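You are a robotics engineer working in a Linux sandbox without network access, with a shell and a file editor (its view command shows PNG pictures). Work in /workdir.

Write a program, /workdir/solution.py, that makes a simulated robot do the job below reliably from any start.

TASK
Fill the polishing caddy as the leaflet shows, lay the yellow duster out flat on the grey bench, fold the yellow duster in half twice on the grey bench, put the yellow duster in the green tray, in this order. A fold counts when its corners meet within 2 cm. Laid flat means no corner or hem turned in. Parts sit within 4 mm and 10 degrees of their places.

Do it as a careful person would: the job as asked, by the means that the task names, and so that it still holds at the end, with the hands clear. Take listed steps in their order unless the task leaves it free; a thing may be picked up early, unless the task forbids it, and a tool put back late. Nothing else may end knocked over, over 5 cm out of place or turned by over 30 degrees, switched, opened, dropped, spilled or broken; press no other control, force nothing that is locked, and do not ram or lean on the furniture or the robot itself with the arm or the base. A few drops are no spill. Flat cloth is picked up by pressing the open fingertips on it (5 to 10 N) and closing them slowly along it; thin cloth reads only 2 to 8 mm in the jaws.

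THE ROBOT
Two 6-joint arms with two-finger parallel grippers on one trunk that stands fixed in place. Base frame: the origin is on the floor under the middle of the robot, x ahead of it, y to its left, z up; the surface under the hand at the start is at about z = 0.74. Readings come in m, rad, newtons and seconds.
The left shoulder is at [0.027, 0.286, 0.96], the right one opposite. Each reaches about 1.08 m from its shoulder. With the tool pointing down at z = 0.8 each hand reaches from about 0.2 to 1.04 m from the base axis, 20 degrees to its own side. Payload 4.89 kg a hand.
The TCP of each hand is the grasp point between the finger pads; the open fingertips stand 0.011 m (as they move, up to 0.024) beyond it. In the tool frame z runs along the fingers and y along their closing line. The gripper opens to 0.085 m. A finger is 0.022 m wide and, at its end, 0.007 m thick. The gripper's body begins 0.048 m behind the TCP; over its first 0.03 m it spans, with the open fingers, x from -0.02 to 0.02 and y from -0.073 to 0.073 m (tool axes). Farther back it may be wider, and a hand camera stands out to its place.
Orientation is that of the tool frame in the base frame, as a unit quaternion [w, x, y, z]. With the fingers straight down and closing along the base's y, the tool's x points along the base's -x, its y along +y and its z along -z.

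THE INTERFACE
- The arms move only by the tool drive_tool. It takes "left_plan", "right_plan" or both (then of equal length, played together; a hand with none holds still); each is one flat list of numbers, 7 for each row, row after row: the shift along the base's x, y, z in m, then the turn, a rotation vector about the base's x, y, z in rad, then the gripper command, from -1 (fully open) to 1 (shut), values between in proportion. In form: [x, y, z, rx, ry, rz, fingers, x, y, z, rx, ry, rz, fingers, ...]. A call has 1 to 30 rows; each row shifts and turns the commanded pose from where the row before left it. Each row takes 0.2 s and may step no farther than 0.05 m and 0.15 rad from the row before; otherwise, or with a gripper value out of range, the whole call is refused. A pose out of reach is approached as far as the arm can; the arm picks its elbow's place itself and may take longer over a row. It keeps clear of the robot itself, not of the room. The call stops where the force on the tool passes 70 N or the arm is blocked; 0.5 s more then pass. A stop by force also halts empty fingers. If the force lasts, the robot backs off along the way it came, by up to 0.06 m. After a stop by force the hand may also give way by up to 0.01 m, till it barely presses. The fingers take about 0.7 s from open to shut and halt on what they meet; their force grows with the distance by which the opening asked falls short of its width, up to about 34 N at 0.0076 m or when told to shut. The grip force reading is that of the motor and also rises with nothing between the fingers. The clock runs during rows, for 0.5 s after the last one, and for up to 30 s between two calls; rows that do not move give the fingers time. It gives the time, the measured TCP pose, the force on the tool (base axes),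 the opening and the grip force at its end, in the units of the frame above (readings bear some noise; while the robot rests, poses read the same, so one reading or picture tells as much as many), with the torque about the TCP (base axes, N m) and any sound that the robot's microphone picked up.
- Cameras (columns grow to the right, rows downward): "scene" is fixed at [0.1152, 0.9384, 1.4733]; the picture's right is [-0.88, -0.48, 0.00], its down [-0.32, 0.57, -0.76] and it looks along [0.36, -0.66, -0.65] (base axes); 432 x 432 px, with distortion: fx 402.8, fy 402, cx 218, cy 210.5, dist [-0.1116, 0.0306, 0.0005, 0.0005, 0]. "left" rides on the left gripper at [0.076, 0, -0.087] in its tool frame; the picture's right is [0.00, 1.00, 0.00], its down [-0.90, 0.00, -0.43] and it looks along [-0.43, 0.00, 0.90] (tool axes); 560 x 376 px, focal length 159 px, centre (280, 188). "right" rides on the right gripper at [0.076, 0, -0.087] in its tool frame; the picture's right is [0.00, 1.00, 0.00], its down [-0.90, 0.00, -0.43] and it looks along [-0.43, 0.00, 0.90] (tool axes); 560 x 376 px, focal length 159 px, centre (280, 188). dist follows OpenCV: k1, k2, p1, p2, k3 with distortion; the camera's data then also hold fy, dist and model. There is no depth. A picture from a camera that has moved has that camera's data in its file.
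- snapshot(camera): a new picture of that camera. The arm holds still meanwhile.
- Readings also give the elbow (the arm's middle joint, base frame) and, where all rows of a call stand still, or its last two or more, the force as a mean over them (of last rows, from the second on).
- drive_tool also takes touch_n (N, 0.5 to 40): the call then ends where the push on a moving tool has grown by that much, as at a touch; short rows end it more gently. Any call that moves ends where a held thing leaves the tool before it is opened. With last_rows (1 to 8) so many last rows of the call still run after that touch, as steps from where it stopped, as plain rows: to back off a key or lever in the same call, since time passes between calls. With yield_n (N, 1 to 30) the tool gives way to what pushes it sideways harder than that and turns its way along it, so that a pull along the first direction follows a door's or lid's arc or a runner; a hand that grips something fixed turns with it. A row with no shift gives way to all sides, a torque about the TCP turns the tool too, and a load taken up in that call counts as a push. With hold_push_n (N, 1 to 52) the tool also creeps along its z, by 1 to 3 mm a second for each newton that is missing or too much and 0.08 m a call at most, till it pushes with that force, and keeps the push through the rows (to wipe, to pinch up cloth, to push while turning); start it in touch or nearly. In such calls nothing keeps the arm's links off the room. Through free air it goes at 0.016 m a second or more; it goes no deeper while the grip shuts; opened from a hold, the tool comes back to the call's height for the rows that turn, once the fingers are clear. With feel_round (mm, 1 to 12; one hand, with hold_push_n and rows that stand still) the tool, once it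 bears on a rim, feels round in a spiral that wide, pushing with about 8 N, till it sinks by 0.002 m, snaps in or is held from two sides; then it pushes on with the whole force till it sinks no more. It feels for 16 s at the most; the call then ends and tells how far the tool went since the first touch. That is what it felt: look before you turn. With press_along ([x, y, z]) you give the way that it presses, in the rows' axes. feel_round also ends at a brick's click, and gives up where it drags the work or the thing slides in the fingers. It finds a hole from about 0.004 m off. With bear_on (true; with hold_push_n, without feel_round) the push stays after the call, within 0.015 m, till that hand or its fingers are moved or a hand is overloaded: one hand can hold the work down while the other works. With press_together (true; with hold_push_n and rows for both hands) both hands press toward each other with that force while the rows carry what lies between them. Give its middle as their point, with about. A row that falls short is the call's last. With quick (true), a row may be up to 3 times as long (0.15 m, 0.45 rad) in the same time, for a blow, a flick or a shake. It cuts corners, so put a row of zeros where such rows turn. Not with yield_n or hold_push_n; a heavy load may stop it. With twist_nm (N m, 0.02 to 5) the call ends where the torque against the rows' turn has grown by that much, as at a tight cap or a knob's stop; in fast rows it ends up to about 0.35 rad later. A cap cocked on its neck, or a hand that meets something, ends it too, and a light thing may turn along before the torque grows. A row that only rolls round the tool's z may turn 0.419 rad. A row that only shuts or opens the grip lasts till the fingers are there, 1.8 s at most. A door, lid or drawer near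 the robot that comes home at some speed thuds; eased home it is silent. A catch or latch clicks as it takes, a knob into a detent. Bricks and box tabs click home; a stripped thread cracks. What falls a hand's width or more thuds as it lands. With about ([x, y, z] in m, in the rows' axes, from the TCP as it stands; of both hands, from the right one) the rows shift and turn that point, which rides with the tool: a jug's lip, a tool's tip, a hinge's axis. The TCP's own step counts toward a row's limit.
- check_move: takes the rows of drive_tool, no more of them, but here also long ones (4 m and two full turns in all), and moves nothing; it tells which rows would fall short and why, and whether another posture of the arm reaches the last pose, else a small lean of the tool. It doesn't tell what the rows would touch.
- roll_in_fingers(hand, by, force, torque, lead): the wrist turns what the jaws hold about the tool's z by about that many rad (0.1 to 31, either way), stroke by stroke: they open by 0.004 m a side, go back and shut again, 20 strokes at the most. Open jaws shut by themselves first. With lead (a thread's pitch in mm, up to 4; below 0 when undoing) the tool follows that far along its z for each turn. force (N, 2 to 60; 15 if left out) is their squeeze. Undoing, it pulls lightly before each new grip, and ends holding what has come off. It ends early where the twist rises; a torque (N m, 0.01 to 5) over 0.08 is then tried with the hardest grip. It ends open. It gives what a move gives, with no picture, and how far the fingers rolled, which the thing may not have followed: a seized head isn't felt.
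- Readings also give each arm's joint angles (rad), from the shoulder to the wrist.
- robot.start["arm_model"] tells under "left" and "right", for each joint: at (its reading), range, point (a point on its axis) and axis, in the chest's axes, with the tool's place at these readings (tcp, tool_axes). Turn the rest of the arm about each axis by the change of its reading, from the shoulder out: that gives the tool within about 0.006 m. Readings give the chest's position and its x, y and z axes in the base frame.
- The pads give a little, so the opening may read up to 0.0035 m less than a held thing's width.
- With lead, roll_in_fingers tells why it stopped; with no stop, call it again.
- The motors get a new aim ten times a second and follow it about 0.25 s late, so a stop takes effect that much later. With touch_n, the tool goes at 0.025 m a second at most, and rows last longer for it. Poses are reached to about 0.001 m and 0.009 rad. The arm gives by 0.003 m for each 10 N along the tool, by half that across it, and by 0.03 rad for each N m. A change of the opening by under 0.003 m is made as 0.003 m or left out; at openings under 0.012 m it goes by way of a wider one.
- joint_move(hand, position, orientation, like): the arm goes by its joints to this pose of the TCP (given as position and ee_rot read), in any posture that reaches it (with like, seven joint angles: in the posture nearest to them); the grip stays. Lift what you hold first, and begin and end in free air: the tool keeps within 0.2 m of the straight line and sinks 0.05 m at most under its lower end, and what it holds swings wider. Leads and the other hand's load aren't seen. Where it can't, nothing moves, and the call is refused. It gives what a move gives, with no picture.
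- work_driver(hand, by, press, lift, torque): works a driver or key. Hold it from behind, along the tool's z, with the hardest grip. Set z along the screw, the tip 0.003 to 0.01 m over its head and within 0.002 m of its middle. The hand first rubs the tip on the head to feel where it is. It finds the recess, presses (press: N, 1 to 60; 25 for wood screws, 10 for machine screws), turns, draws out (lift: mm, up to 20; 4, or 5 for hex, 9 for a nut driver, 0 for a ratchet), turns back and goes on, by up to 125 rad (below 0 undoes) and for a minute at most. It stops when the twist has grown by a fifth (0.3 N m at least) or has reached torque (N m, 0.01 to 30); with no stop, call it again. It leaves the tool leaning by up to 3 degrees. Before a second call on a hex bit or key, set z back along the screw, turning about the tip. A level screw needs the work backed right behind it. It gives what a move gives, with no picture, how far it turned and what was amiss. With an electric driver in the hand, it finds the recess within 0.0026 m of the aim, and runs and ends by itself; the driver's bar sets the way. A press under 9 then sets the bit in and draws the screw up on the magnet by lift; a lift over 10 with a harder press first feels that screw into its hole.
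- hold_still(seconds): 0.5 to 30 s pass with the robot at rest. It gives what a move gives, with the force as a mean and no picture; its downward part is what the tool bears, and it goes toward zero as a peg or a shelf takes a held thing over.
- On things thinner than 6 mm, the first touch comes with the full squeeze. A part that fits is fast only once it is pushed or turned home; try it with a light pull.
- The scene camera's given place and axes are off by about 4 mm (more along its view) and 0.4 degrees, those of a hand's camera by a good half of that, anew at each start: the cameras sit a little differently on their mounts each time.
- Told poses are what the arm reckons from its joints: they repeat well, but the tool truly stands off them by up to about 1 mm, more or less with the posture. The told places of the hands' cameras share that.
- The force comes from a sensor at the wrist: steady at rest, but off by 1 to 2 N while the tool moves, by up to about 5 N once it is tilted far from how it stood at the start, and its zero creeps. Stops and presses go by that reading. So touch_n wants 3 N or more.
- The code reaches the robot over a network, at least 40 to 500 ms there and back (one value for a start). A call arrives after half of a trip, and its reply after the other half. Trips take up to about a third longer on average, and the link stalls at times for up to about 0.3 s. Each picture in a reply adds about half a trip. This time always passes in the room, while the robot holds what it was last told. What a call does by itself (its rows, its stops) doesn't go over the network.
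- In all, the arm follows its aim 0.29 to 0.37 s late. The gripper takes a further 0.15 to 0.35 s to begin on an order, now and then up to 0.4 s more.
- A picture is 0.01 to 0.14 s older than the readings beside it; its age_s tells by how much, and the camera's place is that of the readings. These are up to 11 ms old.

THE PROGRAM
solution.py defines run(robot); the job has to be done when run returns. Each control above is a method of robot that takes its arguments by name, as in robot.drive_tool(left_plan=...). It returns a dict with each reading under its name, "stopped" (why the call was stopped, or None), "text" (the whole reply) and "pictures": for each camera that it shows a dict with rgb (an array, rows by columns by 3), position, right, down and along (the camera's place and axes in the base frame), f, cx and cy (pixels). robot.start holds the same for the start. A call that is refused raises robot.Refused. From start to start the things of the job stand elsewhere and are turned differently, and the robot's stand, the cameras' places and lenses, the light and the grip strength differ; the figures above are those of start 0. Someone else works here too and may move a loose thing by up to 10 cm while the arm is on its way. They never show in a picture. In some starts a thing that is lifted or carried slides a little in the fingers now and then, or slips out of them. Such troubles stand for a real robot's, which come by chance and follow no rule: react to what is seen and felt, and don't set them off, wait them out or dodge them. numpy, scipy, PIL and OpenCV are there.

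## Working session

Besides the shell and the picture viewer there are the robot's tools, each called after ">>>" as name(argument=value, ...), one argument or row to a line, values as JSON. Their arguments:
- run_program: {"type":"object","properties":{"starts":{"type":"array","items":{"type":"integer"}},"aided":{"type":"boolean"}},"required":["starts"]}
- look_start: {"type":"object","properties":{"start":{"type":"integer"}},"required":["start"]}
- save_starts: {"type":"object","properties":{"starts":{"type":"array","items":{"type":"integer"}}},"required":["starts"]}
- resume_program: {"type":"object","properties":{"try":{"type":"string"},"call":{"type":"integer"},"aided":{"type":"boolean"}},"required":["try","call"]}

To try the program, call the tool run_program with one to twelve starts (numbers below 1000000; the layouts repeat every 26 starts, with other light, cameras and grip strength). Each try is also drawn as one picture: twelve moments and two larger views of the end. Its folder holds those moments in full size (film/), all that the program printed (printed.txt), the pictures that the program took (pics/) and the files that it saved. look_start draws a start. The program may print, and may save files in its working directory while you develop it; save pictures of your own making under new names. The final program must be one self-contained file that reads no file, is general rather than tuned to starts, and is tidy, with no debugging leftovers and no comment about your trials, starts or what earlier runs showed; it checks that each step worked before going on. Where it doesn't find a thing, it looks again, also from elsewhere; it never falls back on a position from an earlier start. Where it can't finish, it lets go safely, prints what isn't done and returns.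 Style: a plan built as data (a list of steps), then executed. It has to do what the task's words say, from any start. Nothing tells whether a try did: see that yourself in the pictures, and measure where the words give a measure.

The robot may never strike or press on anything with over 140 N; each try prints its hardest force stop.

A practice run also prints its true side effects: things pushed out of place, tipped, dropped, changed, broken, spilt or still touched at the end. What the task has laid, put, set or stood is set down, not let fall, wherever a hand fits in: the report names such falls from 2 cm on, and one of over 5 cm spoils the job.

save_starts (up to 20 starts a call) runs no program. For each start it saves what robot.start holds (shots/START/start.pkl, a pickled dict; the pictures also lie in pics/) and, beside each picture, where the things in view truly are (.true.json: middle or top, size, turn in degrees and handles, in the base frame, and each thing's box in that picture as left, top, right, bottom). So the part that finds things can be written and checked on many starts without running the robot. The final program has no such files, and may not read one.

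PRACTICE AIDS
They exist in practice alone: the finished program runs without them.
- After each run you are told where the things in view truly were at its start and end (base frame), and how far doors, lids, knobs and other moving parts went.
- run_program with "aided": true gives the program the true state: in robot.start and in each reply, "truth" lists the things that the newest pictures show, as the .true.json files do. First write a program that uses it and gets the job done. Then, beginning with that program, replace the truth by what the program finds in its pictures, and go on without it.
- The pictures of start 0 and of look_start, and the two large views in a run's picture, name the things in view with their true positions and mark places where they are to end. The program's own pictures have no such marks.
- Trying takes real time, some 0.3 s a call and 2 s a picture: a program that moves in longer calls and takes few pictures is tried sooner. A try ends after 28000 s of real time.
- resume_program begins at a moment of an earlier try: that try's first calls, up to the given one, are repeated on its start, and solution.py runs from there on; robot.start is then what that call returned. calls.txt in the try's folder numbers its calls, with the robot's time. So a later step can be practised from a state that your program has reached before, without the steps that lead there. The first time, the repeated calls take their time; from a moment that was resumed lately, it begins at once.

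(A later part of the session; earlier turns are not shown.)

```bash
cd /workdir && cat dev/mk.sh dev/devlog.py dev/cl2.py dev/run_cloth.py dev/story.py; cat src/p1_sight.py
```

```text
#!/bin/bash
cd /workdir; cat src/p0_core.py src/p1_sight.py src/p2_caddy.py $(ls src/p3_*.py 2>/dev/null) dev/devlog.py dev/cl2.py dev/$1.py > solution.py && python -c "import solution"

# ---------------------------------------------------------------- dev only
import json as _json, time as _time, pickle as _pickle
class Spy:
    """Logs calls, and keeps pictures with their truth."""
    def __init__(s, robot):
        s.r = robot; s.start = robot.start; s.Refused = robot.Refused; s.n = 0; s.t0 = _time.time(); s.last = s.rd = robot.start; s.k = 0
        s.log = open('log.txt', 'w')
    def __getattr__(s, name):
        f = getattr(s.r, name)
        def call(**kw):
            r = f(**kw); s.n += 1
            if name == 'check_move': return r
            s.last = r
            if 'time' in r: s.rd = r
            o = {k: (len(v) // 7 if k.endswith('_plan') else v) for k, v in kw.items()}
            hs = [h for h in ('left', 'right') if h + '_plan' in kw or kw.get('hand') == h]
            line = f"#{s.n} t={r.get('time','')} real={_time.time()-s.t0:.0f} {name} {o} " + ' '.join(f"{h}:p={r[h+'_position']} F={r[h+'_wrist_force']} gap={r[h+'_finger_gap']} gf={r[h+'_grasp_force']}" for h in hs)
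            if r.get('stopped'): line += ' STOP ' + r['stopped'][:110]
            extra = [l for l in r['text'].split('\n') if not l.startswith(('left', 'right', 'chest', 'time', 'taken', 'stopped in'))]
            if extra: line += ' TEXT ' + ' | '.join(extra)[:300]
            if name == 'snapshot':
                s.k += 1
                _pickle.dump({**s.rd, **r}, open(f'snap{s.k:03d}_{kw["camera"]}.pkl', 'wb'))
                line += f' snap{s.k:03d}'
                d = s.thing('yellow duster')
                if d and s.cloth: line += f" open={d['lies_open']} top={d['top_z']} own={d['own_corners']}"
            s.log.write(line + '\n'); s.log.flush()
            return r
        return call
    cloth = True
    def thing(s, name):
        for t in s.last.get('truth') or []:
            if t['name'] == name: return t
    def note(s, *a):
        s.log.write('   ' + ' '.join(str(np.round(x, 4).tolist()) if isinstance(x, (np.ndarray, float)) else str(x) for x in a) + '\n'); s.log.flush()
import os
RUN=int(os.path.basename(os.getcwd())[:3]) if os.path.basename(os.getcwd())[:3].isdigit() else 0
def own(robot): return np.array(robot.thing('yellow duster')['own_corners'])
def resumed(robot):
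    a=Arms.__new__(Arms); a.robot=robot; a.state=robot.hold_still(seconds=0.5); a.asked={h:(0.0 if a.gap(h)<0.012 else a.gap(h)) for h in HANDS}; a.mount={h:np.zeros(6) for h in HANDS}; return a
def must(ok):
    if not ok: raise RuntimeError('stopped')
def spread_of(o): return round(1000*max(np.linalg.norm(p-q) for p in o for q in o))
def mm(x): return (np.array(x)*1000).round().astype(int).tolist()
def pinchV(a,spots,gap,push,rows=2):
    must(a.follow({h:[(at(q,0.82),R,gap),(at(q,0.754+tip_reach(gap)),)] for h,(q,R) in spots.items()}))
    a.follow({h:[(at(q,0.745),)] for h,(q,R) in spots.items()},touch_n=4)
    a.follow({h:[(None,),(None,),(None,)] for h in spots},hold_push_n=push)
    tq=[a.state[h+'_torque'] for h in spots]
    a.follow({h:[(None,)]+[(None,None,gap*(1-(k+1)/rows)) for k in range(rows)]+[(None,)] for h in spots},hold_push_n=push)
    return tq
def traced(robot,obj,names):
    for n in names:
        def w(f,n=n):
            def g(*a,**k):
                robot.note('>',n)
                try: r=f(*a,**k)
                except Trouble as t: robot.note('!!',n,t); raise
                if isinstance(r,Outline):
                    robot.note('<',n,'box',r.box.centre,round(r.box.yaw,3),r.box.size,'share',round(r.share,3),'gaps',mm(np.linalg.norm(r.edge - r.box.corners()[:, None], axis=-1).min(1)),'hem',bool(r.far_hem()))
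                elif n=='find_tray':
                    t=robot.thing('green tray'); robot.note('<',n,r.centre,round(math.degrees(r.yaw),1),'true',t and (t['centre'],(t['yaw']+45)%90-45))
                elif r is not None: robot.note('<',n,r,*([robot.rd[h+'_finger_gap'] for h in HANDS] if n=='pinch' else []))
                return r
            g.__name__=n; return g
        setattr(obj,n,w(getattr(obj,n)))
def brief(robot,tag):
    d=robot.thing('yellow duster')
    if d:
        o=np.array(d['own_corners']); D=sorted(round(1000*np.linalg.norm(o[i]-o[j])) for i in range(4) for j in range(i))
        print(tag,'t',round(robot.rd['time']),D[:2] if D[2]>200 and D[0]<200 else D[-1] if D[-1]<200 else D[:4]); robot.note('=',tag,d['lies_open'],d['top_z'],D,mm(o-o.mean(0)))
TR=['find_tray','slide_tray','outline','outline_in','pinch','let_go','hanging_length','trail','take_tip','spread','uncover_hem','shake_out','is_flat','fold_once','fold_again','scoop','put_in_tray','check_tray']
def run(robot):
    robot=Spy(robot); a=Arms(robot); c=CaddyWork(a); d=DusterWork(a,c.layout)
    traced(robot,d,TR)
    fm=find_mount
    def fm2(*x):
        r=fm(*x); robot.note('mount',r[0],r[1].centre,r[2]); return r
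    globals()['find_mount']=fm2
    robot.cloth=False; c.find_caddy(); robot.cloth=True
    try:
        d.make_room(); d.lay_flat(); brief(robot,'flat')
        for f in (d.fold_once,d.fold_again,d.put_in_tray,d.return_tray):
            try: f()
            except Trouble as t: print('TROUBLE',t); d.let_go()
            brief(robot,getattr(f,'__name__',''))
    except Trouble as t: print('TROUBLE',t)
    robot.note('origin',d.origin)
import sys,re
exec(open('/workdir/dev/t3.py').read())
def story(run):
    out=[];ims=[];last=None;names=[]
    for l in open(run+'/log.txt'):
        l=l.strip()
        m=re.search(r'snap(\d+) ?(open=\S+)?',l)
        if l.startswith('#') and 'snapshot' in l: last=re.search(r' snap(\d+)',l).group(1); op=re.search(r'open=(\S+)',l); op=op and op.group(1)
        if l.startswith('#') and 'STOP' in l and 'as much as was asked' not in l: out.append('[STOP '+l.split('STOP')[1][14:70]+']')
        if l.startswith('< outline'): out.append(f'({last}:{op})'); ims.append(last)
        elif l.startswith(('< hanging','< spread')): out.append(l[2:3].upper()+'='+l.split()[-1][:5])
        elif l.startswith('< pinch'): out.append('pinch '+' '.join(x for x in l.split()[2:] if x!='True' and (x=='False' or float(x)<0.02)))
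        elif l.startswith('!!') and not l.startswith(('!! uncover',)): out.append(l)
        elif l.startswith(('> uncover','> shake','> fold','> put','> slide','> let_go')): out.append('|'+l[2:].upper())
    return ' '.join(out),ims
def top(run,k,size=0.56,px=200,origin=None):
    d,v=load(f'{run}/snap{int(k):03d}*'); t=T(d).get('yellow duster')
    c=np.array(t['centre'][:2]) if origin is None else origin
    g=Grid(c-size/2,c+size/2,size/px); im=v.sample(bgr(v),g.points(0.742))
    if t:
        for i,o in enumerate(t['own_corners']):
            p=g.index(o)[::-1].round().astype(int); cv2.circle(im,tuple(p.tolist()),3,[(0,0,255),(255,0,0),(255,0,255),(0,160,0)][i],-1 if o[2]<0.75 else 1)
    return im[::-1,::-1].copy()
if __name__=='__main__':
    ims=[];lab=[]
    for r in sys.argv[2:]:
        for run in sorted(glob.glob('runs/'+r)):
            s,ks=story(run); print(run[5:],s,'\n')
            n=int(sys.argv[1])
            if n:
                ks=ks[:n]; ims+=[top(run,k,0.5,170) for k in ks]+[np.zeros((171,171,3),np.uint8)]*(-len(ks)%9); lab+=[run.split('start')[1]+':'+k.lstrip('0') for k in ks]+['']*(-len(ks)%9)
    if ims: mont(ims,'view/a.png',9,1,lab)


def find_box(grid, weight, size, yaws):
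    """The rectangle of this size that covers most weight, and the mean weight under it."""
    best = None
    span = np.array(size) / grid.cell
    middle = (np.array(grid.shape[::-1]) - 1) / 2
    for yaw in yaws:
        spin = cv2.getRotationMatrix2D(tuple(middle), -math.degrees(yaw), 1.0)
        turned = cv2.warpAffine(weight.astype(np.float32), spin, grid.shape[::-1])
        mean = cv2.blur(turned, tuple(int(n) | 1 for n in span[::-1]), borderType=cv2.BORDER_CONSTANT)
        _, most, _, spot = cv2.minMaxLoc(cv2.GaussianBlur(mean, (0, 0), 1.0))
        if best is None or most > best[1]:
            best = Box(grid.place((cv2.invertAffineTransform(spin) @ [*spot, 1])[::-1]), yaw, size), most
    return best


def find_circle(view, guess, rims, reach, hollow=False):
    """The centre of level circles (radius, z) on one axis near a guess, and the share of their edge that was seen."""
    ring = heading(np.arange(48) * math.pi / 24)
    shade = np.sqrt(view.colour)

    def slopes(centres, radii, z):
        xy = centres[:, None, None] + ring[:, None] * radii[:, None]
        points = np.concatenate([xy, np.full_like(xy[..., :1], z)], -1).reshape(len(centres), -1, 3)
        seen = view.sample(shade, points).reshape(len(centres), len(ring), len(radii), 3)
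        rise = seen[:, :, 4:] - seen[:, :, :-4]
        return rise.sum(-1).clip(0) if hollow else np.linalg.norm(rise, axis=-1)

    pixel = (view.place[2] - rims[0][1]) / view.focal
    centres = Grid(guess[:2] - reach, guess[:2] + reach, pixel / 2).xy.reshape(-1, 2)
    votes = sum(np.sqrt(slopes(centres, r + np.arange(-2, 3) * pixel / 2.5, z)).sum((1, 2)) for r, z in rims)
    centre = centres[np.argmax(votes)]
    steps = np.arange(-9, 10) * pixel / 3
    for _ in range(3):
        misses = []
        for r, z in rims:
            slope = slopes(centre[None], r + steps, z)[0]
            peak = np.maximum(slope - 0.7 * slope.max(1, keepdims=True), 1e-9)
            misses.append(peak @ steps[2:-2] / peak.sum(1))
        fit = optimize.least_squares(
            lambda p: (np.array(misses) - ring @ p[:2] - p[2:, None]).ravel() / pixel, np.zeros(2 + len(rims)),
            loss="cauchy", f_scale=0.25, x_scale=pixel)
        centre = centre + fit.x[:2]
    return centre, np.mean(np.abs(fit.fun) < 0.4)


class Part:
    """A round part: painted bands (top, radius, paint) from the foot up, in mm, and how it is gripped and seen."""

    def __init__(self, name, bands, foot, pocket, grip, rims):
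        self.name = name
        self.height = bands[-1][0] / 1000
        self.radius = max(r for _, r, _ in bands) / 1000
        self.pocket = np.array(pocket[:2]) / 1000
        self.bore = pocket[2] / 1000
        self.grip = grip / 1000
        self.rims = np.array(rims) / 1000
        self.paints = sorted({foot, *(paint for _, _, paint in bands)})
        self.marks = [k for k, paint in enumerate(self.paints) if paint not in ("metal", "white", "black")]
        self.coarse, self.fine = (self.surface(bands, foot, spacing) for spacing in (9, 3.5))

    def surface(self, bands, foot, spacing):
        """Patches of the surface about the part's middle: places, outward areas and paints."""
        strips = [((0, 0), (bands[0][1], 0), foot)]
        for (low, _, _), (high, r, paint), (_, above, _) in zip([(0, 0, "")] + bands, bands, bands[1:] + [(0, 0, "")]):
            strips.append(((r, low), (r, high), paint))
            if above < r:
                strips.append(((r, high), (above, high), paint))
        places, areas, paints = [], [], []
        for start, end, paint in strips:
            along = np.subtract(end, start)
            rings = math.ceil(np.linalg.norm(along) / spacing)
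            for r, z in start + np.outer((np.arange(rings) + 0.5) / rings, along):
                count = max(4, round(2 * math.pi * r / spacing))
                for out in heading((np.arange(count) + z) * 2 * math.pi / count):
                    places.append(at(out * r, z) / 1000 - UP * self.height / 2)
                    areas.append(at(out * along[1], -along[0]) * 2e-6 * math.pi * r / count / rings)
                    paints.append(self.paints.index(paint))
        return np.array(places), np.array(areas), np.array(paints)

    def support(self, view, signs, centres, axis, patches):
        """For each centre: the signs of the part's paints summed over its outline, and that outline's area in pixels."""
        places, areas, paints = patches
        spin = upright_to(axis)
        q = ((centres - view.place) @ view.axes.T)[:, None] + places @ spin.T @ view.axes.T
        depth = np.maximum(q[..., 2], 0.02)
        size = np.maximum(-(q * (areas @ spin.T @ view.axes.T)).sum(-1), 0) * view.focal ** 2 / depth ** 3
        px = (q[..., :2] / depth[..., None] * view.focal + view.centre).astype(np.float32)
        rows = view.rgb.shape[0]
        seen = cv2.remap(signs, px[..., 0], px[..., 1].clip(0, rows - 1) + np.float32(paints * rows), cv2.INTER_LINEAR)
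        return (seen * size).sum(1), size.sum(1)


class Pose:
    """Where a part is: its middle and the direction of its top."""

    def __init__(self, part, centre, axis=UP, fit=1.0):
        self.part, self.centre, self.axis, self.fit = part, np.array(centre, float), unit(axis), fit

    def standing(self):
        return self.axis[2] > 0.8

    def along(self, height):
        return self.centre + self.axis * (height - self.part.height / 2)

    def points(self):
        return self.centre + self.part.coarse[0] @ upright_to(self.axis).T


TIN = Part("wax tin", [(36, 26, "green")], "metal", (-25, 80, 26.9), 21, [(26, 35)])
WOOL = Part("steel wool", [(15, 21, "steel"), (36.5, 21, "paper"), (48, 21, "steel")], "steel",
            (-25, 13, 21.9), 25, [(21, 47)])
CREAM = Part("cream pot", [(3, 16, "metal"), (30, 16, "cream"), (33.5, 16, "metal"), (41, 16, "cream")], "metal",
             (-25, -89, 16.8), 23, [(16, 40)])
RED = Part("red pot", [(3, 16, "metal"), (30, 16, "red"), (33.5, 16, "metal"), (41, 16, "red")], "metal",
           (-25, -42, 16.8), 23, [(16, 40)])
BRUSH = Part("brush", [(66, 9, "handle"), (84, 8.5, "brass"), (104, 9.5, "bristle")], "handle",
             (37, -68, 9.8), 45, [(9.5, 103)])
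OIL = Part("oil bottle", [(20, 14, "orange"), (51, 14, "white"), (62, 14, "orange"), (74, 7.5, "black"),
                          (92, 2.5, "black")], "orange", (37, -12, 14.8), 40, [(14, 60), (7.5, 72)])
POLISH = Part("polish bottle", [(19.5, 19, "blue"), (62.5, 19, "white"), (76, 19, "blue"), (82, 11, "blue"),
                                (97, 11, "white")], "blue", (37, 55, 19.8), 50, [(19, 71), (11, 96)])
PLAINEST_FIRST = (POLISH, OIL, TIN, RED, CREAM, WOOL, BRUSH)


def find_pocket(view, caddy, part, reach):
    return find_circle(view, caddy.place(part.pocket), [(part.bore, CADDY_Z)], reach, hollow=True)


def find_mount(views, caddy):
    """How a camera truly sits (shift and turn in its own axes), from views of the empty pockets; and the caddy's pose."""
    sights = []
    for view, part in itertools.product(views, PLAINEST_FIRST):
        column, row = view.project(at(caddy.place(part.pocket), CADDY_Z))
        if 30 < row < CLEAR_ROWS - 20 and 100 < column < 460:
            centre, share = find_pocket(view, caddy, part, 0.012)
            if share > 0.5:
                sights.append((view, view.project(at(centre, CADDY_Z)), part.pocket))

    def misses(p):
        box = Box(p[6:8], p[8], CADDY_SIZE)
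        gaps = [view.remounted(p[:6]).on_plane(pixel, CADDY_Z)[:2] - box.place(pocket) for view, pixel, pocket in sights]
        return np.r_[np.ravel(gaps) / 0.0003, p[:3] / 0.006, p[3:6] / 0.012]

    fit = optimize.least_squares(misses, np.r_[np.zeros(6), caddy.centre, caddy.yaw], loss="soft_l1", x_scale=0.003)
    return fit.x[:6], Box(fit.x[6:8], fit.x[8], CADDY_SIZE), np.sum(np.abs(fit.fun[:-6]) < 3) // 2


class Layout:
    """The board, the caddy and the parts, as last seen."""

    def __init__(self):
        self.board = self.caddy = None
        self.poses = {}

    def find_board(self, view):
        grid = Grid(view.place[:2] - 0.45, view.place[:2] + 0.45, 0.002)
        wood = np.maximum(view.match("board"), view.match("caddy")) - view.match("bench") - view.match("floor") / 2
        wood[CLEAR_ROWS + 20:] = 0
        box, fit = find_box(grid, view.sample(wood, grid.points(BOARD_Z)), BOARD_SIZE, np.radians(np.arange(-20, 21)))
        if fit > 0.5:
            self.board = box
        return fit > 0.5

    def find_caddy(self, view):
        grid = Grid(self.board.centre - 0.32, self.board.centre + 0.32, 0.0015)
        brown = view.sample(view.match("caddy") * 1.3 - 0.3 - view.match("board") / 2, grid.points(CADDY_Z))
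        last = self.caddy.yaw if self.caddy else self.board.yaw
        rough, _ = find_box(grid, brown, CADDY_SIZE, last + np.radians(np.arange(-60, 61, 6)))
        box, fit = find_box(grid, brown, CADDY_SIZE, rough.yaw + np.radians(np.arange(-4, 4.1, 0.5)))
        if fit > 0.2:
            self.caddy = box
        return fit > 0.2

    def ground(self, points):
        """The height of what a part would stand on."""
        return np.select([self.caddy.outside(points) < 0, self.board.outside(points) < 0.01], [CADDY_Z, BOARD_Z], BENCH_Z)

    def background(self, view):
        """How well each pixel fits what lies behind the parts there."""
        if view.behind is None:
            caddy = np.minimum(*(self.caddy.outside(view.on_plane(view.pixels, z)) for z in (CADDY_Z, BOARD_Z)))
            board = self.board.outside(view.on_plane(view.pixels, BOARD_Z))
            fits = [np.maximum(view.match("duster"), 0.25), view.match("floor") * (board > 0.025),
                    np.maximum(view.match("caddy"), view.match("bristle")) * (caddy < 0.004)]
            for paint, where, spread in (("board", board < 0.004, (0.05, 0.07, 0.2)),
                                         ("bench", board > -0.004, (0.035, 0.03, 0.17))):
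                share = ((view.match(paint) > 0.6) & where).astype(np.float32)[..., None]
                sums = cv2.blur(np.dstack([view.tone * share, share]), (41, 41))
                miss = (cv2.blur(view.tone, (2, 2)) - sums[..., :3] / (sums[..., 3:] + 1e-4)) / spread
                fits.append(where * (sums[..., 3] > 0.02) / (1 + 0.3 * (miss ** 2).sum(-1) ** 2))
            view.behind = np.max(fits, axis=0)
        return view.behind

    def signs(self, view, part, others):
        """For each paint of the part, stacked: up to 1 where a pixel shows it, down to -1 where it shows background."""
        clear = np.zeros(view.rgb.shape[:2], np.uint8)
        clear[1:CLEAR_ROWS] = 1
        for pose in others:
            cv2.fillConvexPoly(clear, cv2.convexHull(view.project(pose.points()).clip(-999, 999).astype(np.int32)), 0)
        behind = self.background(view)
        return np.vstack([(view.match(p) * (1 - 0.15 * behind) - behind) * clear for p in part.paints]).astype(np.float32)

    def search(self, part, views, region, standing=1.1):
        """The pose of a part that best fits the views, standing or lying, within a region of the bench."""
        others = [pose for other, pose in self.poses.items() if other is not part]
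        signs = [self.signs(view, part, others) for view in views]
        xy = Grid(*region, 0.005).xy.reshape(-1, 2)
        lying = np.c_[heading(np.arange(12) * math.pi / 6), np.zeros(12)]
        starts = []
        for axes, height, count in (([UP], part.height / 2, 3000), (lying, part.radius, 700)):
            centres = np.c_[xy, self.ground(xy) + height]
            hints = []
            for view, sign in zip(views, signs):
                shown = sign.reshape(-1, *view.rgb.shape[:2]).clip(0)[part.marks].max(0)
                blur = 0.6 * max(part.radius, part.height / 3) * view.focal / (view.place[2] - BENCH_Z)
                hints.append(view.sample(cv2.GaussianBlur(shown, (0, 0), blur), centres[None])[0])
            centres = centres[np.argsort(-np.sqrt(hints).sum(0))[:count]]
            sums = np.array([sum(part.support(v, s, centres, axis, part.coarse)[0] for v, s in zip(views, signs))
                             for axis in axes])
            way, spot = np.unravel_index(np.argmax(sums), sums.shape)
            starts.append(Pose(part, centres[spot], axes[way]))
        starts.append(Pose(part, starts[1].centre, -starts[1].axis))

        def merit(entry):
            """A part that has toppled off the board mostly points away from it."""
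            score, pose = entry
            away = unit(pose.centre[:2] - self.board.centre) @ pose.axis[:2]
            return score * (standing if pose.standing() else 1 + 0.04 * away * (self.board.outside(pose.centre) > 0))

        return max((self.settle(pose, views, signs) for pose in starts), key=merit)[1]

    @staticmethod
    def settle(pose, views, signs, slack=(0.02, 0.02, 0.008, 0.4, 0.4)):
        """Shifts and tilts a pose until it fits best; gives its score and the new pose."""
        part, spin = pose.part, upright_to(pose.axis)

        def moved(p):
            p = p * (0.004, 0.004, 0.004, 0.1, 0.1)
            return pose.centre + p[:3], unit(spin @ [p[3], p[4], 1]), (p ** 2 / np.square(slack)).sum()

        def tally(p):
            centre, axis, _ = moved(p)
            return np.sum([part.support(v, s, centre[None], axis, part.fine) for v, s in zip(views, signs)], axis=0)[:, 0]

        area = tally(np.zeros(5))[1]
        best = optimize.minimize(lambda p: 0.05 * moved(p)[2] - tally(p)[0] / area, np.zeros(5), method="Nelder-Mead",
                                 options=dict(initial_simplex=np.vstack([np.zeros(5), np.eye(5)]), xatol=0.03, fatol=1e-3))
        score, seen = tally(best.x)
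        return -best.fun * area, Pose(part, *moved(best.x)[:2], score / seen)
```

>>> run_program(
  starts=[0,1,7,9,10,11,14,16],
  aided=true,
)

```text
start 0: the program ran to its end; ended at 1241 s after 550 calls; force stops 0; side effects: none; picture: runs/041_start0/film.png
truly, at the start (base frame, m): green wax tin middle [0.573, -0.024, 0.767], turned 94.0 degrees; steel wool roll middle [0.454, -0.105, 0.773], turned 47.0 degrees; red touch-up pot middle [0.496, -0.189, 0.769], turned -54.0 degrees; cream touch-up pot middle [0.58, -0.095, 0.769], turned -169.0 degrees; blue polish bottle middle [0.522, -0.119, 0.797], turned -61.0 degrees; orange oil bottle middle [0.592, -0.148, 0.795], turned -45.0 degrees; round dusting brush middle [0.56, -0.21, 0.801], turned -90.0 degrees; yellow duster middle [0.647, 0.205, 0.757], its own corners [[0.722, 0.246, 0.741], [0.747, 0.159, 0.746], [0.585, 0.23, 0.742], [0.57, 0.266, 0.741]], 26% lying open; grey bench top [0.795, 0.2, 0.74], turned -90.0 degrees; duster tray top [0.566, 0.535, 0.744], turned -76.0 degrees; caddy board middle [0.605, -0.13, 0.751], turned -90.0 degrees; polishing caddy middle [0.69, -0.13, 0.761], turned -90.0 degrees
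truly, at the end (base frame, m): green wax tin middle [0.573, -0.024, 0.767], turned 94.0 degrees; steel wool roll middle [0.454, -0.105, 0.773], turned 47.0 degrees; red touch-up pot middle [0.496, -0.189, 0.769], turned -54.0 degrees; cream touch-up pot middle [0.58, -0.095, 0.769], turned -169.0 degrees; blue polish bottle middle [0.522, -0.119, 0.797], turned -61.0 degrees; orange oil bottle middle [0.592, -0.148, 0.795], turned -45.0 degrees; round dusting brush middle [0.56, -0.21, 0.801], turned -90.0 degrees; yellow duster middle [0.572, 0.204, 0.742], its own corners [[0.421, 0.369, 0.741], [0.408, 0.055, 0.741], [0.725, 0.04, 0.746], [0.72, 0.338, 0.755]], 100% lying open; grey bench top [0.795, 0.2, 0.74], turned -90.0 degrees; duster tray top [0.566, 0.535, 0.744], turned -76.0 degrees; green tray middle [0.566, 0.535, 0.751], turned -76.0 degrees; caddy board middle [0.605, -0.13, 0.751], turned -90.0 degrees; caddy leaflet middle [0.952, 0.099, 0.873], turned -87.0 degrees; polishing caddy middle [0.69, -0.13, 0.761], turned -90.0 degrees
duster: the corner lies too near the other hand; trying again
duster: the corner lies too near the other hand; trying again
duster: the corner lies too near the other hand; trying again
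duster: the corner lies too near the other hand; trying again
TROUBLE the duster does not lie flat

start 1: the program ran to its end; ended at 400 s after 191 calls; force stops 0; side effects: none; picture: runs/041_start1/film.png
truly, at the start (base frame, m): green wax tin middle [0.544, -0.029, 0.767], turned 176.0 degrees; steel wool roll middle [0.498, -0.155, 0.773], turned 41.0 degrees; red touch-up pot middle [0.495, -0.223, 0.769], turned 45.0 degrees; cream touch-up pot middle [0.56, -0.245, 0.769], turned 127.0 degrees; blue polish bottle middle [0.61, -0.05, 0.797], turned -90.0 degrees; orange oil bottle middle [0.581, -0.167, 0.795], turned -157.0 degrees; round dusting brush middle [0.61, -0.21, 0.801], turned -90.0 degrees; yellow duster middle [0.641, 0.199, 0.758], its own corners [[0.705, 0.241, 0.741], [0.737, 0.153, 0.741], [0.605, 0.224, 0.758], [0.604, 0.304, 0.741]], 26% lying open; grey bench top [0.845, 0.2, 0.74], turned -90.0 degrees; duster tray top [0.616, 0.511, 0.744], turned -101.0 degrees; polishing caddy middle [0.74, -0.13, 0.761], turned -90.0 degrees; caddy board middle [0.655, -0.13, 0.751], turned -90.0 degrees; green tray middle [0.616, 0.511, 0.751], turned -101.0 degrees; caddy leaflet middle [0.89, 0.311, 0.873], turned -93.0 degrees
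truly, at the end (base frame, m): green wax tin middle [0.544, -0.029, 0.767], turned 176.0 degrees; steel wool roll middle [0.498, -0.155, 0.773], turned 41.0 degrees; red touch-up pot middle [0.495, -0.223, 0.769], turned 45.0 degrees; cream touch-up pot middle [0.56, -0.245, 0.769], turned 127.0 degrees; blue polish bottle middle [0.61, -0.05, 0.797], turned -90.0 degrees; orange oil bottle middle [0.581, -0.167, 0.795], turned -157.0 degrees; round dusting brush middle [0.61, -0.21, 0.801], turned -90.0 degrees; yellow duster middle [0.624, 0.517, 0.749], its own corners [[0.686, 0.429, 0.747], [0.681, 0.432, 0.746], [0.687, 0.434, 0.745], [0.684, 0.43, 0.749]], 25% lying open; grey bench top [0.845, 0.2, 0.74], turned -90.0 degrees; duster tray top [0.617, 0.512, 0.744], turned -101.0 degrees; green tray middle [0.617, 0.512, 0.751], turned -101.0 degrees; caddy board middle [0.655, -0.13, 0.751], turned -90.0 degrees; caddy leaflet middle [0.89, 0.311, 0.873], turned -93.0 degrees; polishing caddy middle [0.74, -0.13, 0.761], turned -90.0 degrees; teal painting t-shirt middle [0.851, 0.787, 0.771], its own corners (two of the hem, then the upper outer ends) [[0.817, 0.774, 0.747], [0.844, 0.771, 0.741], [0.908, 0.702, 0.741], [0.823, 0.889, 0.741]], the middle of its top edge [0.894, 0.805, 0.742], 21% lying open
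flat t 279 [311, 314, 317, 317]
fold_once t 316 [3, 3]
fold_again t 344 18
put_in_tray t 377 7
return_tray t 400 6

start 7: the program ran to its end; ended at 466 s after 213 calls; force stops 0; side effects: none; picture: runs/041_start7/film.png
truly, at the start (base frame, m): green wax tin middle [0.477, -0.035, 0.767], turned -90.0 degrees; steel wool roll middle [0.441, -0.164, 0.773], turned -25.0 degrees; red touch-up pot middle [0.505, -0.184, 0.769], turned 127.0 degrees; cream touch-up pot middle [0.509, -0.244, 0.769], turned -94.0 degrees; blue polish bottle middle [0.54, -0.031, 0.797], turned 6.0 degrees; orange oil bottle middle [0.596, -0.126, 0.795], turned -176.0 degrees; round dusting brush middle [0.56, -0.21, 0.801], turned -90.0 degrees; yellow duster middle [0.657, 0.194, 0.764], its own corners [[0.693, 0.245, 0.741], [0.755, 0.183, 0.741], [0.636, 0.222, 0.801], [0.613, 0.282, 0.741]], 19% lying open; grey bench top [0.795, 0.2, 0.74], turned -90.0 degrees; duster tray top [0.664, 0.532, 0.744], turned -73.0 degrees; caddy board middle [0.605, -0.13, 0.751], turned -90.0 degrees; polishing caddy middle [0.69, -0.13, 0.761], turned -90.0 degrees; caddy leaflet middle [0.922, 0.084, 0.873], turned -88.0 degrees
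truly, at the end (base frame, m): green wax tin middle [0.477, -0.035, 0.767], turned -90.0 degrees; steel wool roll middle [0.441, -0.164, 0.773], turned -25.0 degrees; red touch-up pot middle [0.505, -0.184, 0.769], turned 127.0 degrees; cream touch-up pot middle [0.509, -0.244, 0.769], turned -94.0 degrees; blue polish bottle middle [0.54, -0.031, 0.797], turned 6.0 degrees; orange oil bottle middle [0.596, -0.126, 0.795], turned -176.0 degrees; round dusting brush middle [0.56, -0.21, 0.801], turned -90.0 degrees; yellow duster middle [0.668, 0.541, 0.748], its own corners [[0.758, 0.484, 0.747], [0.757, 0.485, 0.75], [0.759, 0.488, 0.753], [0.757, 0.494, 0.746]], 26% lying open; grey bench top [0.795, 0.2, 0.74], turned -90.0 degrees; duster tray top [0.664, 0.532, 0.744], turned -73.0 degrees; green tray middle [0.664, 0.532, 0.751], turned -73.0 degrees; caddy board middle [0.605, -0.13, 0.751], turned -90.0 degrees; teal painting t-shirt middle [0.801, 0.787, 0.771], its own corners (two of the hem, then the upper outer ends) [[0.767, 0.774, 0.747], [0.794, 0.77, 0.741], [0.859, 0.702, 0.741], [0.773, 0.889, 0.741]], the middle of its top edge [0.845, 0.805, 0.742], 21% lying open; polishing caddy middle [0.69, -0.13, 0.761], turned -90.0 degrees
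duster: the corner lies too near the other hand; trying again
flat t 368 [307, 310, 315, 316]
fold_once t 408 [5, 7]
fold_again t 435 21
put_in_tray t 465 10
return_tray t 465 10

start 9: the program ran to its end; ended at 1298 s after 548 calls; force stops 0; side effects: none; picture: runs/041_start9/film.png
truly, at the start (base frame, m): green wax tin middle [0.477, 0.015, 0.767], turned -90.0 degrees; steel wool roll middle [0.546, -0.021, 0.773], turned 90.0 degrees; red touch-up pot middle [0.454, -0.113, 0.769], turned 162.0 degrees; cream touch-up pot middle [0.484, -0.26, 0.756], turned -180.0 degrees; blue polish bottle middle [0.564, 0.042, 0.797], turned 67.0 degrees; orange oil bottle middle [0.476, -0.056, 0.795], turned 110.0 degrees; round dusting brush middle [0.56, -0.16, 0.801], turned -90.0 degrees; yellow duster middle [0.622, 0.275, 0.761], its own corners [[0.677, 0.325, 0.741], [0.721, 0.236, 0.741], [0.62, 0.3, 0.795], [0.588, 0.359, 0.76]], 20% lying open; grey bench top [0.795, 0.25, 0.74], turned -90.0 degrees; duster tray top [0.56, 0.468, 0.744], turned -83.0 degrees; caddy leaflet middle [0.859, 0.32, 0.873], turned -87.0 degrees; polishing caddy middle [0.69, -0.08, 0.761], turned -90.0 degrees; caddy board middle [0.605, -0.08, 0.751], turned -90.0 degrees; green tray middle [0.56, 0.468, 0.751], turned -83.0 degrees
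truly, at the end (base frame, m): green wax tin middle [0.477, 0.015, 0.767], turned -90.0 degrees; steel wool roll middle [0.546, -0.021, 0.773], turned 90.0 degrees; red touch-up pot middle [0.454, -0.113, 0.769], turned 162.0 degrees; cream touch-up pot middle [0.484, -0.26, 0.756], turned -180.0 degrees; blue polish bottle middle [0.56, 0.04, 0.797], turned 65.0 degrees; orange oil bottle middle [0.476, -0.056, 0.795], turned 110.0 degrees; round dusting brush middle [0.56, -0.16, 0.801], turned -90.0 degrees; yellow duster middle [0.565, 0.475, 0.751], its own corners [[0.656, 0.428, 0.757], [0.582, 0.439, 0.745], [0.641, 0.382, 0.745], [0.647, 0.418, 0.745]], 27% lying open; grey bench top [0.795, 0.25, 0.74], turned -90.0 degrees; duster tray top [0.56, 0.47, 0.744], turned -84.0 degrees; green tray middle [0.56, 0.47, 0.751], turned -84.0 degrees; caddy board middle [0.605, -0.08, 0.751], turned -90.0 degrees; caddy leaflet middle [0.859, 0.32, 0.873], turned -87.0 degrees; polishing caddy middle [0.69, -0.08, 0.761], turned -90.0 degrees
duster: the corner lies too near the other hand; trying again
duster: the corner lies too near the other hand; trying again
flat t 1156 [311, 313, 313, 318]
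fold_once t 1191 [7, 12]
TROUBLE the second fold is not even
fold_again t 1234 89
TROUBLE the duster has not stayed folded
put_in_tray t 1276 82
return_tray t 1298 82

start 10: the program ran to its end; ended at 510 s after 216 calls; force stops 0; side effects: none; picture: runs/041_start10/film.png
truly, at the start (base frame, m): green wax tin middle [0.482, 0.089, 0.765], turned 102.0 degrees; steel wool roll middle [0.552, -0.037, 0.773], turned -155.0 degrees; red touch-up pot middle [0.642, -0.16, 0.769], turned 169.0 degrees; cream touch-up pot middle [0.553, -0.145, 0.769], turned -126.0 degrees; blue polish bottle middle [0.61, 0.05, 0.797], turned -90.0 degrees; orange oil bottle middle [0.637, -0.008, 0.795], turned 125.0 degrees; round dusting brush middle [0.61, -0.11, 0.801], turned -90.0 degrees; yellow duster middle [0.667, 0.32, 0.763], its own corners [[0.718, 0.352, 0.741], [0.752, 0.27, 0.741], [0.701, 0.326, 0.791], [0.64, 0.415, 0.757]], 20% lying open; grey bench top [0.845, 0.3, 0.74], turned -90.0 degrees; duster tray top [0.64, 0.504, 0.744], turned -85.0 degrees; green tray middle [0.64, 0.504, 0.751], turned -85.0 degrees; caddy board middle [0.655, -0.03, 0.751], turned -90.0 degrees; polishing caddy middle [0.74, -0.03, 0.761], turned -90.0 degrees; caddy leaflet middle [0.937, 0.364, 0.873], turned -105.0 degrees
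truly, at the end (base frame, m): green wax tin middle [0.459, 0.077, 0.758], turned 120.0 degrees; steel wool roll middle [0.552, -0.037, 0.773], turned -155.0 degrees; red touch-up pot middle [0.642, -0.16, 0.769], turned 169.0 degrees; cream touch-up pot middle [0.553, -0.145, 0.769], turned -126.0 degrees; blue polish bottle middle [0.61, 0.05, 0.797], turned -90.0 degrees; orange oil bottle middle [0.637, -0.008, 0.795], turned 125.0 degrees; round dusting brush middle [0.61, -0.11, 0.801], turned -90.0 degrees; yellow duster middle [0.65, 0.501, 0.748], its own corners [[0.725, 0.428, 0.747], [0.729, 0.43, 0.747], [0.733, 0.431, 0.749], [0.724, 0.429, 0.745]], 27% lying open; grey bench top [0.845, 0.3, 0.74], turned -90.0 degrees; duster tray top [0.642, 0.503, 0.744], turned -86.0 degrees; green tray middle [0.642, 0.503, 0.751], turned -86.0 degrees; caddy leaflet middle [0.937, 0.364, 0.873], turned -105.0 degrees; caddy board middle [0.655, -0.03, 0.751], turned -90.0 degrees; polishing caddy middle [0.74, -0.03, 0.761], turned -90.0 degrees
flat t 374 [313, 316, 317, 318]
fold_once t 414 [2, 4]
fold_again t 448 11
put_in_tray t 482 9
return_tray t 509 10

start 11: the program ran to its end; ended at 521 s after 249 calls; force stops 0; side effects: none; picture: runs/041_start11/film.png
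truly, at the start (base frame, m): green wax tin middle [0.564, -0.113, 0.767], turned 115.0 degrees; steel wool roll middle [0.527, -0.213, 0.773], turned -90.0 degrees; red touch-up pot middle [0.505, -0.281, 0.769], turned 140.0 degrees; cream touch-up pot middle [0.5, -0.404, 0.756], turned -1.0 degrees; blue polish bottle middle [0.635, -0.171, 0.797], turned -71.0 degrees; orange oil bottle middle [0.572, -0.361, 0.795], turned 58.0 degrees; round dusting brush middle [0.61, -0.31, 0.801], turned -90.0 degrees; yellow duster middle [0.645, 0.101, 0.762], its own corners [[0.706, 0.128, 0.744], [0.728, 0.044, 0.742], [0.65, 0.128, 0.789], [0.571, 0.176, 0.746]], 20% lying open; grey bench top [0.845, 0.1, 0.74], turned -90.0 degrees; duster tray top [0.655, 0.464, 0.744], turned -92.0 degrees; caddy board middle [0.655, -0.23, 0.751], turned -90.0 degrees; polishing caddy middle [0.74, -0.23, 0.761], turned -90.0 degrees
truly, at the end (base frame, m): green wax tin middle [0.564, -0.113, 0.767], turned 115.0 degrees; steel wool roll middle [0.527, -0.213, 0.773], turned -90.0 degrees; red touch-up pot middle [0.505, -0.281, 0.769], turned 140.0 degrees; cream touch-up pot middle [0.5, -0.404, 0.756], turned -1.0 degrees; blue polish bottle middle [0.635, -0.171, 0.797], turned -71.0 degrees; orange oil bottle middle [0.572, -0.361, 0.795], turned 58.0 degrees; round dusting brush middle [0.61, -0.31, 0.801], turned -90.0 degrees; yellow duster middle [0.661, 0.474, 0.75], its own corners [[0.758, 0.427, 0.748], [0.728, 0.389, 0.748], [0.743, 0.412, 0.746], [0.74, 0.415, 0.756]], 28% lying open; grey bench top [0.845, 0.1, 0.74], turned -90.0 degrees; duster tray top [0.655, 0.464, 0.744], turned -92.0 degrees; green tray middle [0.655, 0.464, 0.751], turned -92.0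 degrees; caddy board middle [0.655, -0.23, 0.751], turned -90.0 degrees; polishing caddy middle [0.74, -0.23, 0.761], turned -90.0 degrees
duster: the corner lies too near the other hand; trying again
flat t 420 [308, 316, 316, 317]
fold_once t 454 [4, 7]
TROUBLE the second fold is not even
fold_again t 487 64
TROUBLE the duster has not stayed folded
put_in_tray t 521 48
return_tray t 521 48

start 14: the program ran to its end; ended at 410 s after 192 calls; force stops 0; side effects: none; picture: runs/041_start14/film.png
truly, at the start (base frame, m): green wax tin middle [0.48, -0.006, 0.767], turned 71.0 degrees; steel wool roll middle [0.445, -0.118, 0.773], turned 72.0 degrees; red touch-up pot middle [0.469, -0.267, 0.769], turned 5.0 degrees; cream touch-up pot middle [0.536, -0.262, 0.769], turned -144.0 degrees; blue polish bottle middle [0.562, -0.025, 0.797], turned -93.0 degrees; orange oil bottle middle [0.512, -0.108, 0.795], turned 11.0 degrees; round dusting brush middle [0.56, -0.21, 0.801], turned -90.0 degrees; yellow duster middle [0.603, 0.186, 0.762], its own corners [[0.676, 0.233, 0.741], [0.69, 0.131, 0.745], [0.612, 0.205, 0.802], [0.593, 0.277, 0.741]], 20% lying open; grey bench top [0.795, 0.2, 0.74], turned -90.0 degrees; duster tray top [0.571, 0.42, 0.744], turned -95.0 degrees; caddy board middle [0.605, -0.13, 0.751], turned -90.0 degrees; polishing caddy middle [0.69, -0.13, 0.761], turned -90.0 degrees; green tray middle [0.571, 0.42, 0.751], turned -95.0 degrees; caddy leaflet middle [0.925, 0.226, 0.873], turned -79.0 degrees
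truly, at the end (base frame, m): green wax tin middle [0.468, -0.01, 0.775], turned 78.0 degrees; steel wool roll middle [0.445, -0.118, 0.773], turned 72.0 degrees; red touch-up pot middle [0.469, -0.267, 0.769], turned 5.0 degrees; cream touch-up pot middle [0.536, -0.262, 0.769], turned -144.0 degrees; blue polish bottle middle [0.562, -0.025, 0.797], turned -93.0 degrees; orange oil bottle middle [0.512, -0.108, 0.795], turned 11.0 degrees; round dusting brush middle [0.56, -0.21, 0.801], turned -90.0 degrees; yellow duster middle [0.577, 0.425, 0.748], its own corners [[0.645, 0.342, 0.748], [0.639, 0.346, 0.752], [0.644, 0.343, 0.746], [0.641, 0.344, 0.747]], 26% lying open; grey bench top [0.795, 0.2, 0.74], turned -90.0 degrees; duster tray top [0.571, 0.42, 0.744], turned -95.0 degrees; green tray middle [0.571, 0.42, 0.751], turned -95.0 degrees; caddy board middle [0.605, -0.13, 0.751], turned -90.0 degrees; polishing caddy middle [0.69, -0.13, 0.761], turned -90.0 degrees; caddy leaflet middle [0.925, 0.226, 0.873], turned -79.0 degrees
flat t 279 [310, 314, 315, 316]
fold_once t 318 [5, 5]
fold_again t 351 15
put_in_tray t 384 8
return_tray t 410 8

start 16: the program ran to its end; ended at 364 s after 191 calls; force stops 0; side effects: none; picture: runs/041_start16/film.png
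truly, at the start (base frame, m): green wax tin middle [0.471, 0.091, 0.767], turned -177.0 degrees; steel wool roll middle [0.497, -0.016, 0.773], turned -36.0 degrees; red touch-up pot middle [0.459, -0.133, 0.769], turned -87.0 degrees; cream touch-up pot middle [0.509, -0.163, 0.769], turned 168.0 degrees; blue polish bottle middle [0.569, 0.072, 0.797], turned 171.0 degrees; orange oil bottle middle [0.559, -0.051, 0.795], turned -52.0 degrees; round dusting brush middle [0.56, -0.11, 0.801], turned -90.0 degrees; yellow duster middle [0.648, 0.302, 0.761], its own corners [[0.713, 0.332, 0.741], [0.734, 0.246, 0.747], [0.611, 0.335, 0.788], [0.653, 0.407, 0.741]], 19% lying open; grey bench top [0.795, 0.3, 0.74], turned -90.0 degrees; duster tray top [0.607, 0.524, 0.744], turned -92.0 degrees; caddy leaflet middle [0.896, 0.389, 0.873], turned -103.0 degrees; polishing caddy middle [0.69, -0.03, 0.761], turned -90.0 degrees; green tray middle [0.607, 0.524, 0.751], turned -92.0 degrees; caddy board middle [0.605, -0.03, 0.751], turned -90.0 degrees
truly, at the end (base frame, m): green wax tin middle [0.471, 0.091, 0.767], turned -177.0 degrees; steel wool roll middle [0.497, -0.016, 0.773], turned -36.0 degrees; red touch-up pot middle [0.459, -0.133, 0.769], turned -87.0 degrees; cream touch-up pot middle [0.509, -0.163, 0.769], turned 168.0 degrees; blue polish bottle middle [0.569, 0.072, 0.797], turned 171.0 degrees; orange oil bottle middle [0.559, -0.051, 0.795], turned -52.0 degrees; round dusting brush middle [0.56, -0.11, 0.801], turned -90.0 degrees; yellow duster middle [0.616, 0.53, 0.748], its own corners [[0.692, 0.455, 0.748], [0.685, 0.455, 0.746], [0.687, 0.458, 0.745], [0.687, 0.454, 0.751]], 25% lying open; grey bench top [0.795, 0.3, 0.74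], turned -90.0 degrees; duster tray top [0.608, 0.525, 0.744], turned -92.0 degrees; green tray middle [0.608, 0.525, 0.751], turned -92.0 degrees; caddy leaflet middle [0.896, 0.389, 0.873], turned -103.0 degrees; caddy board middle [0.605, -0.03, 0.751], turned -90.0 degrees; polishing caddy middle [0.69, -0.03, 0.761], turned -90.0 degrees; teal painting t-shirt middle [0.801, 0.887, 0.771], its own corners (two of the hem, then the upper outer ends) [[0.767, 0.874, 0.747], [0.794, 0.871, 0.741], [0.858, 0.802, 0.741], [0.773, 0.989, 0.741]], the middle of its top edge [0.844, 0.905, 0.742], 21% lying open
flat t 247 [311, 313, 317, 318]
fold_once t 280 [2, 3]
fold_again t 311 16
put_in_tray t 340 7
return_tray t 364 7
```

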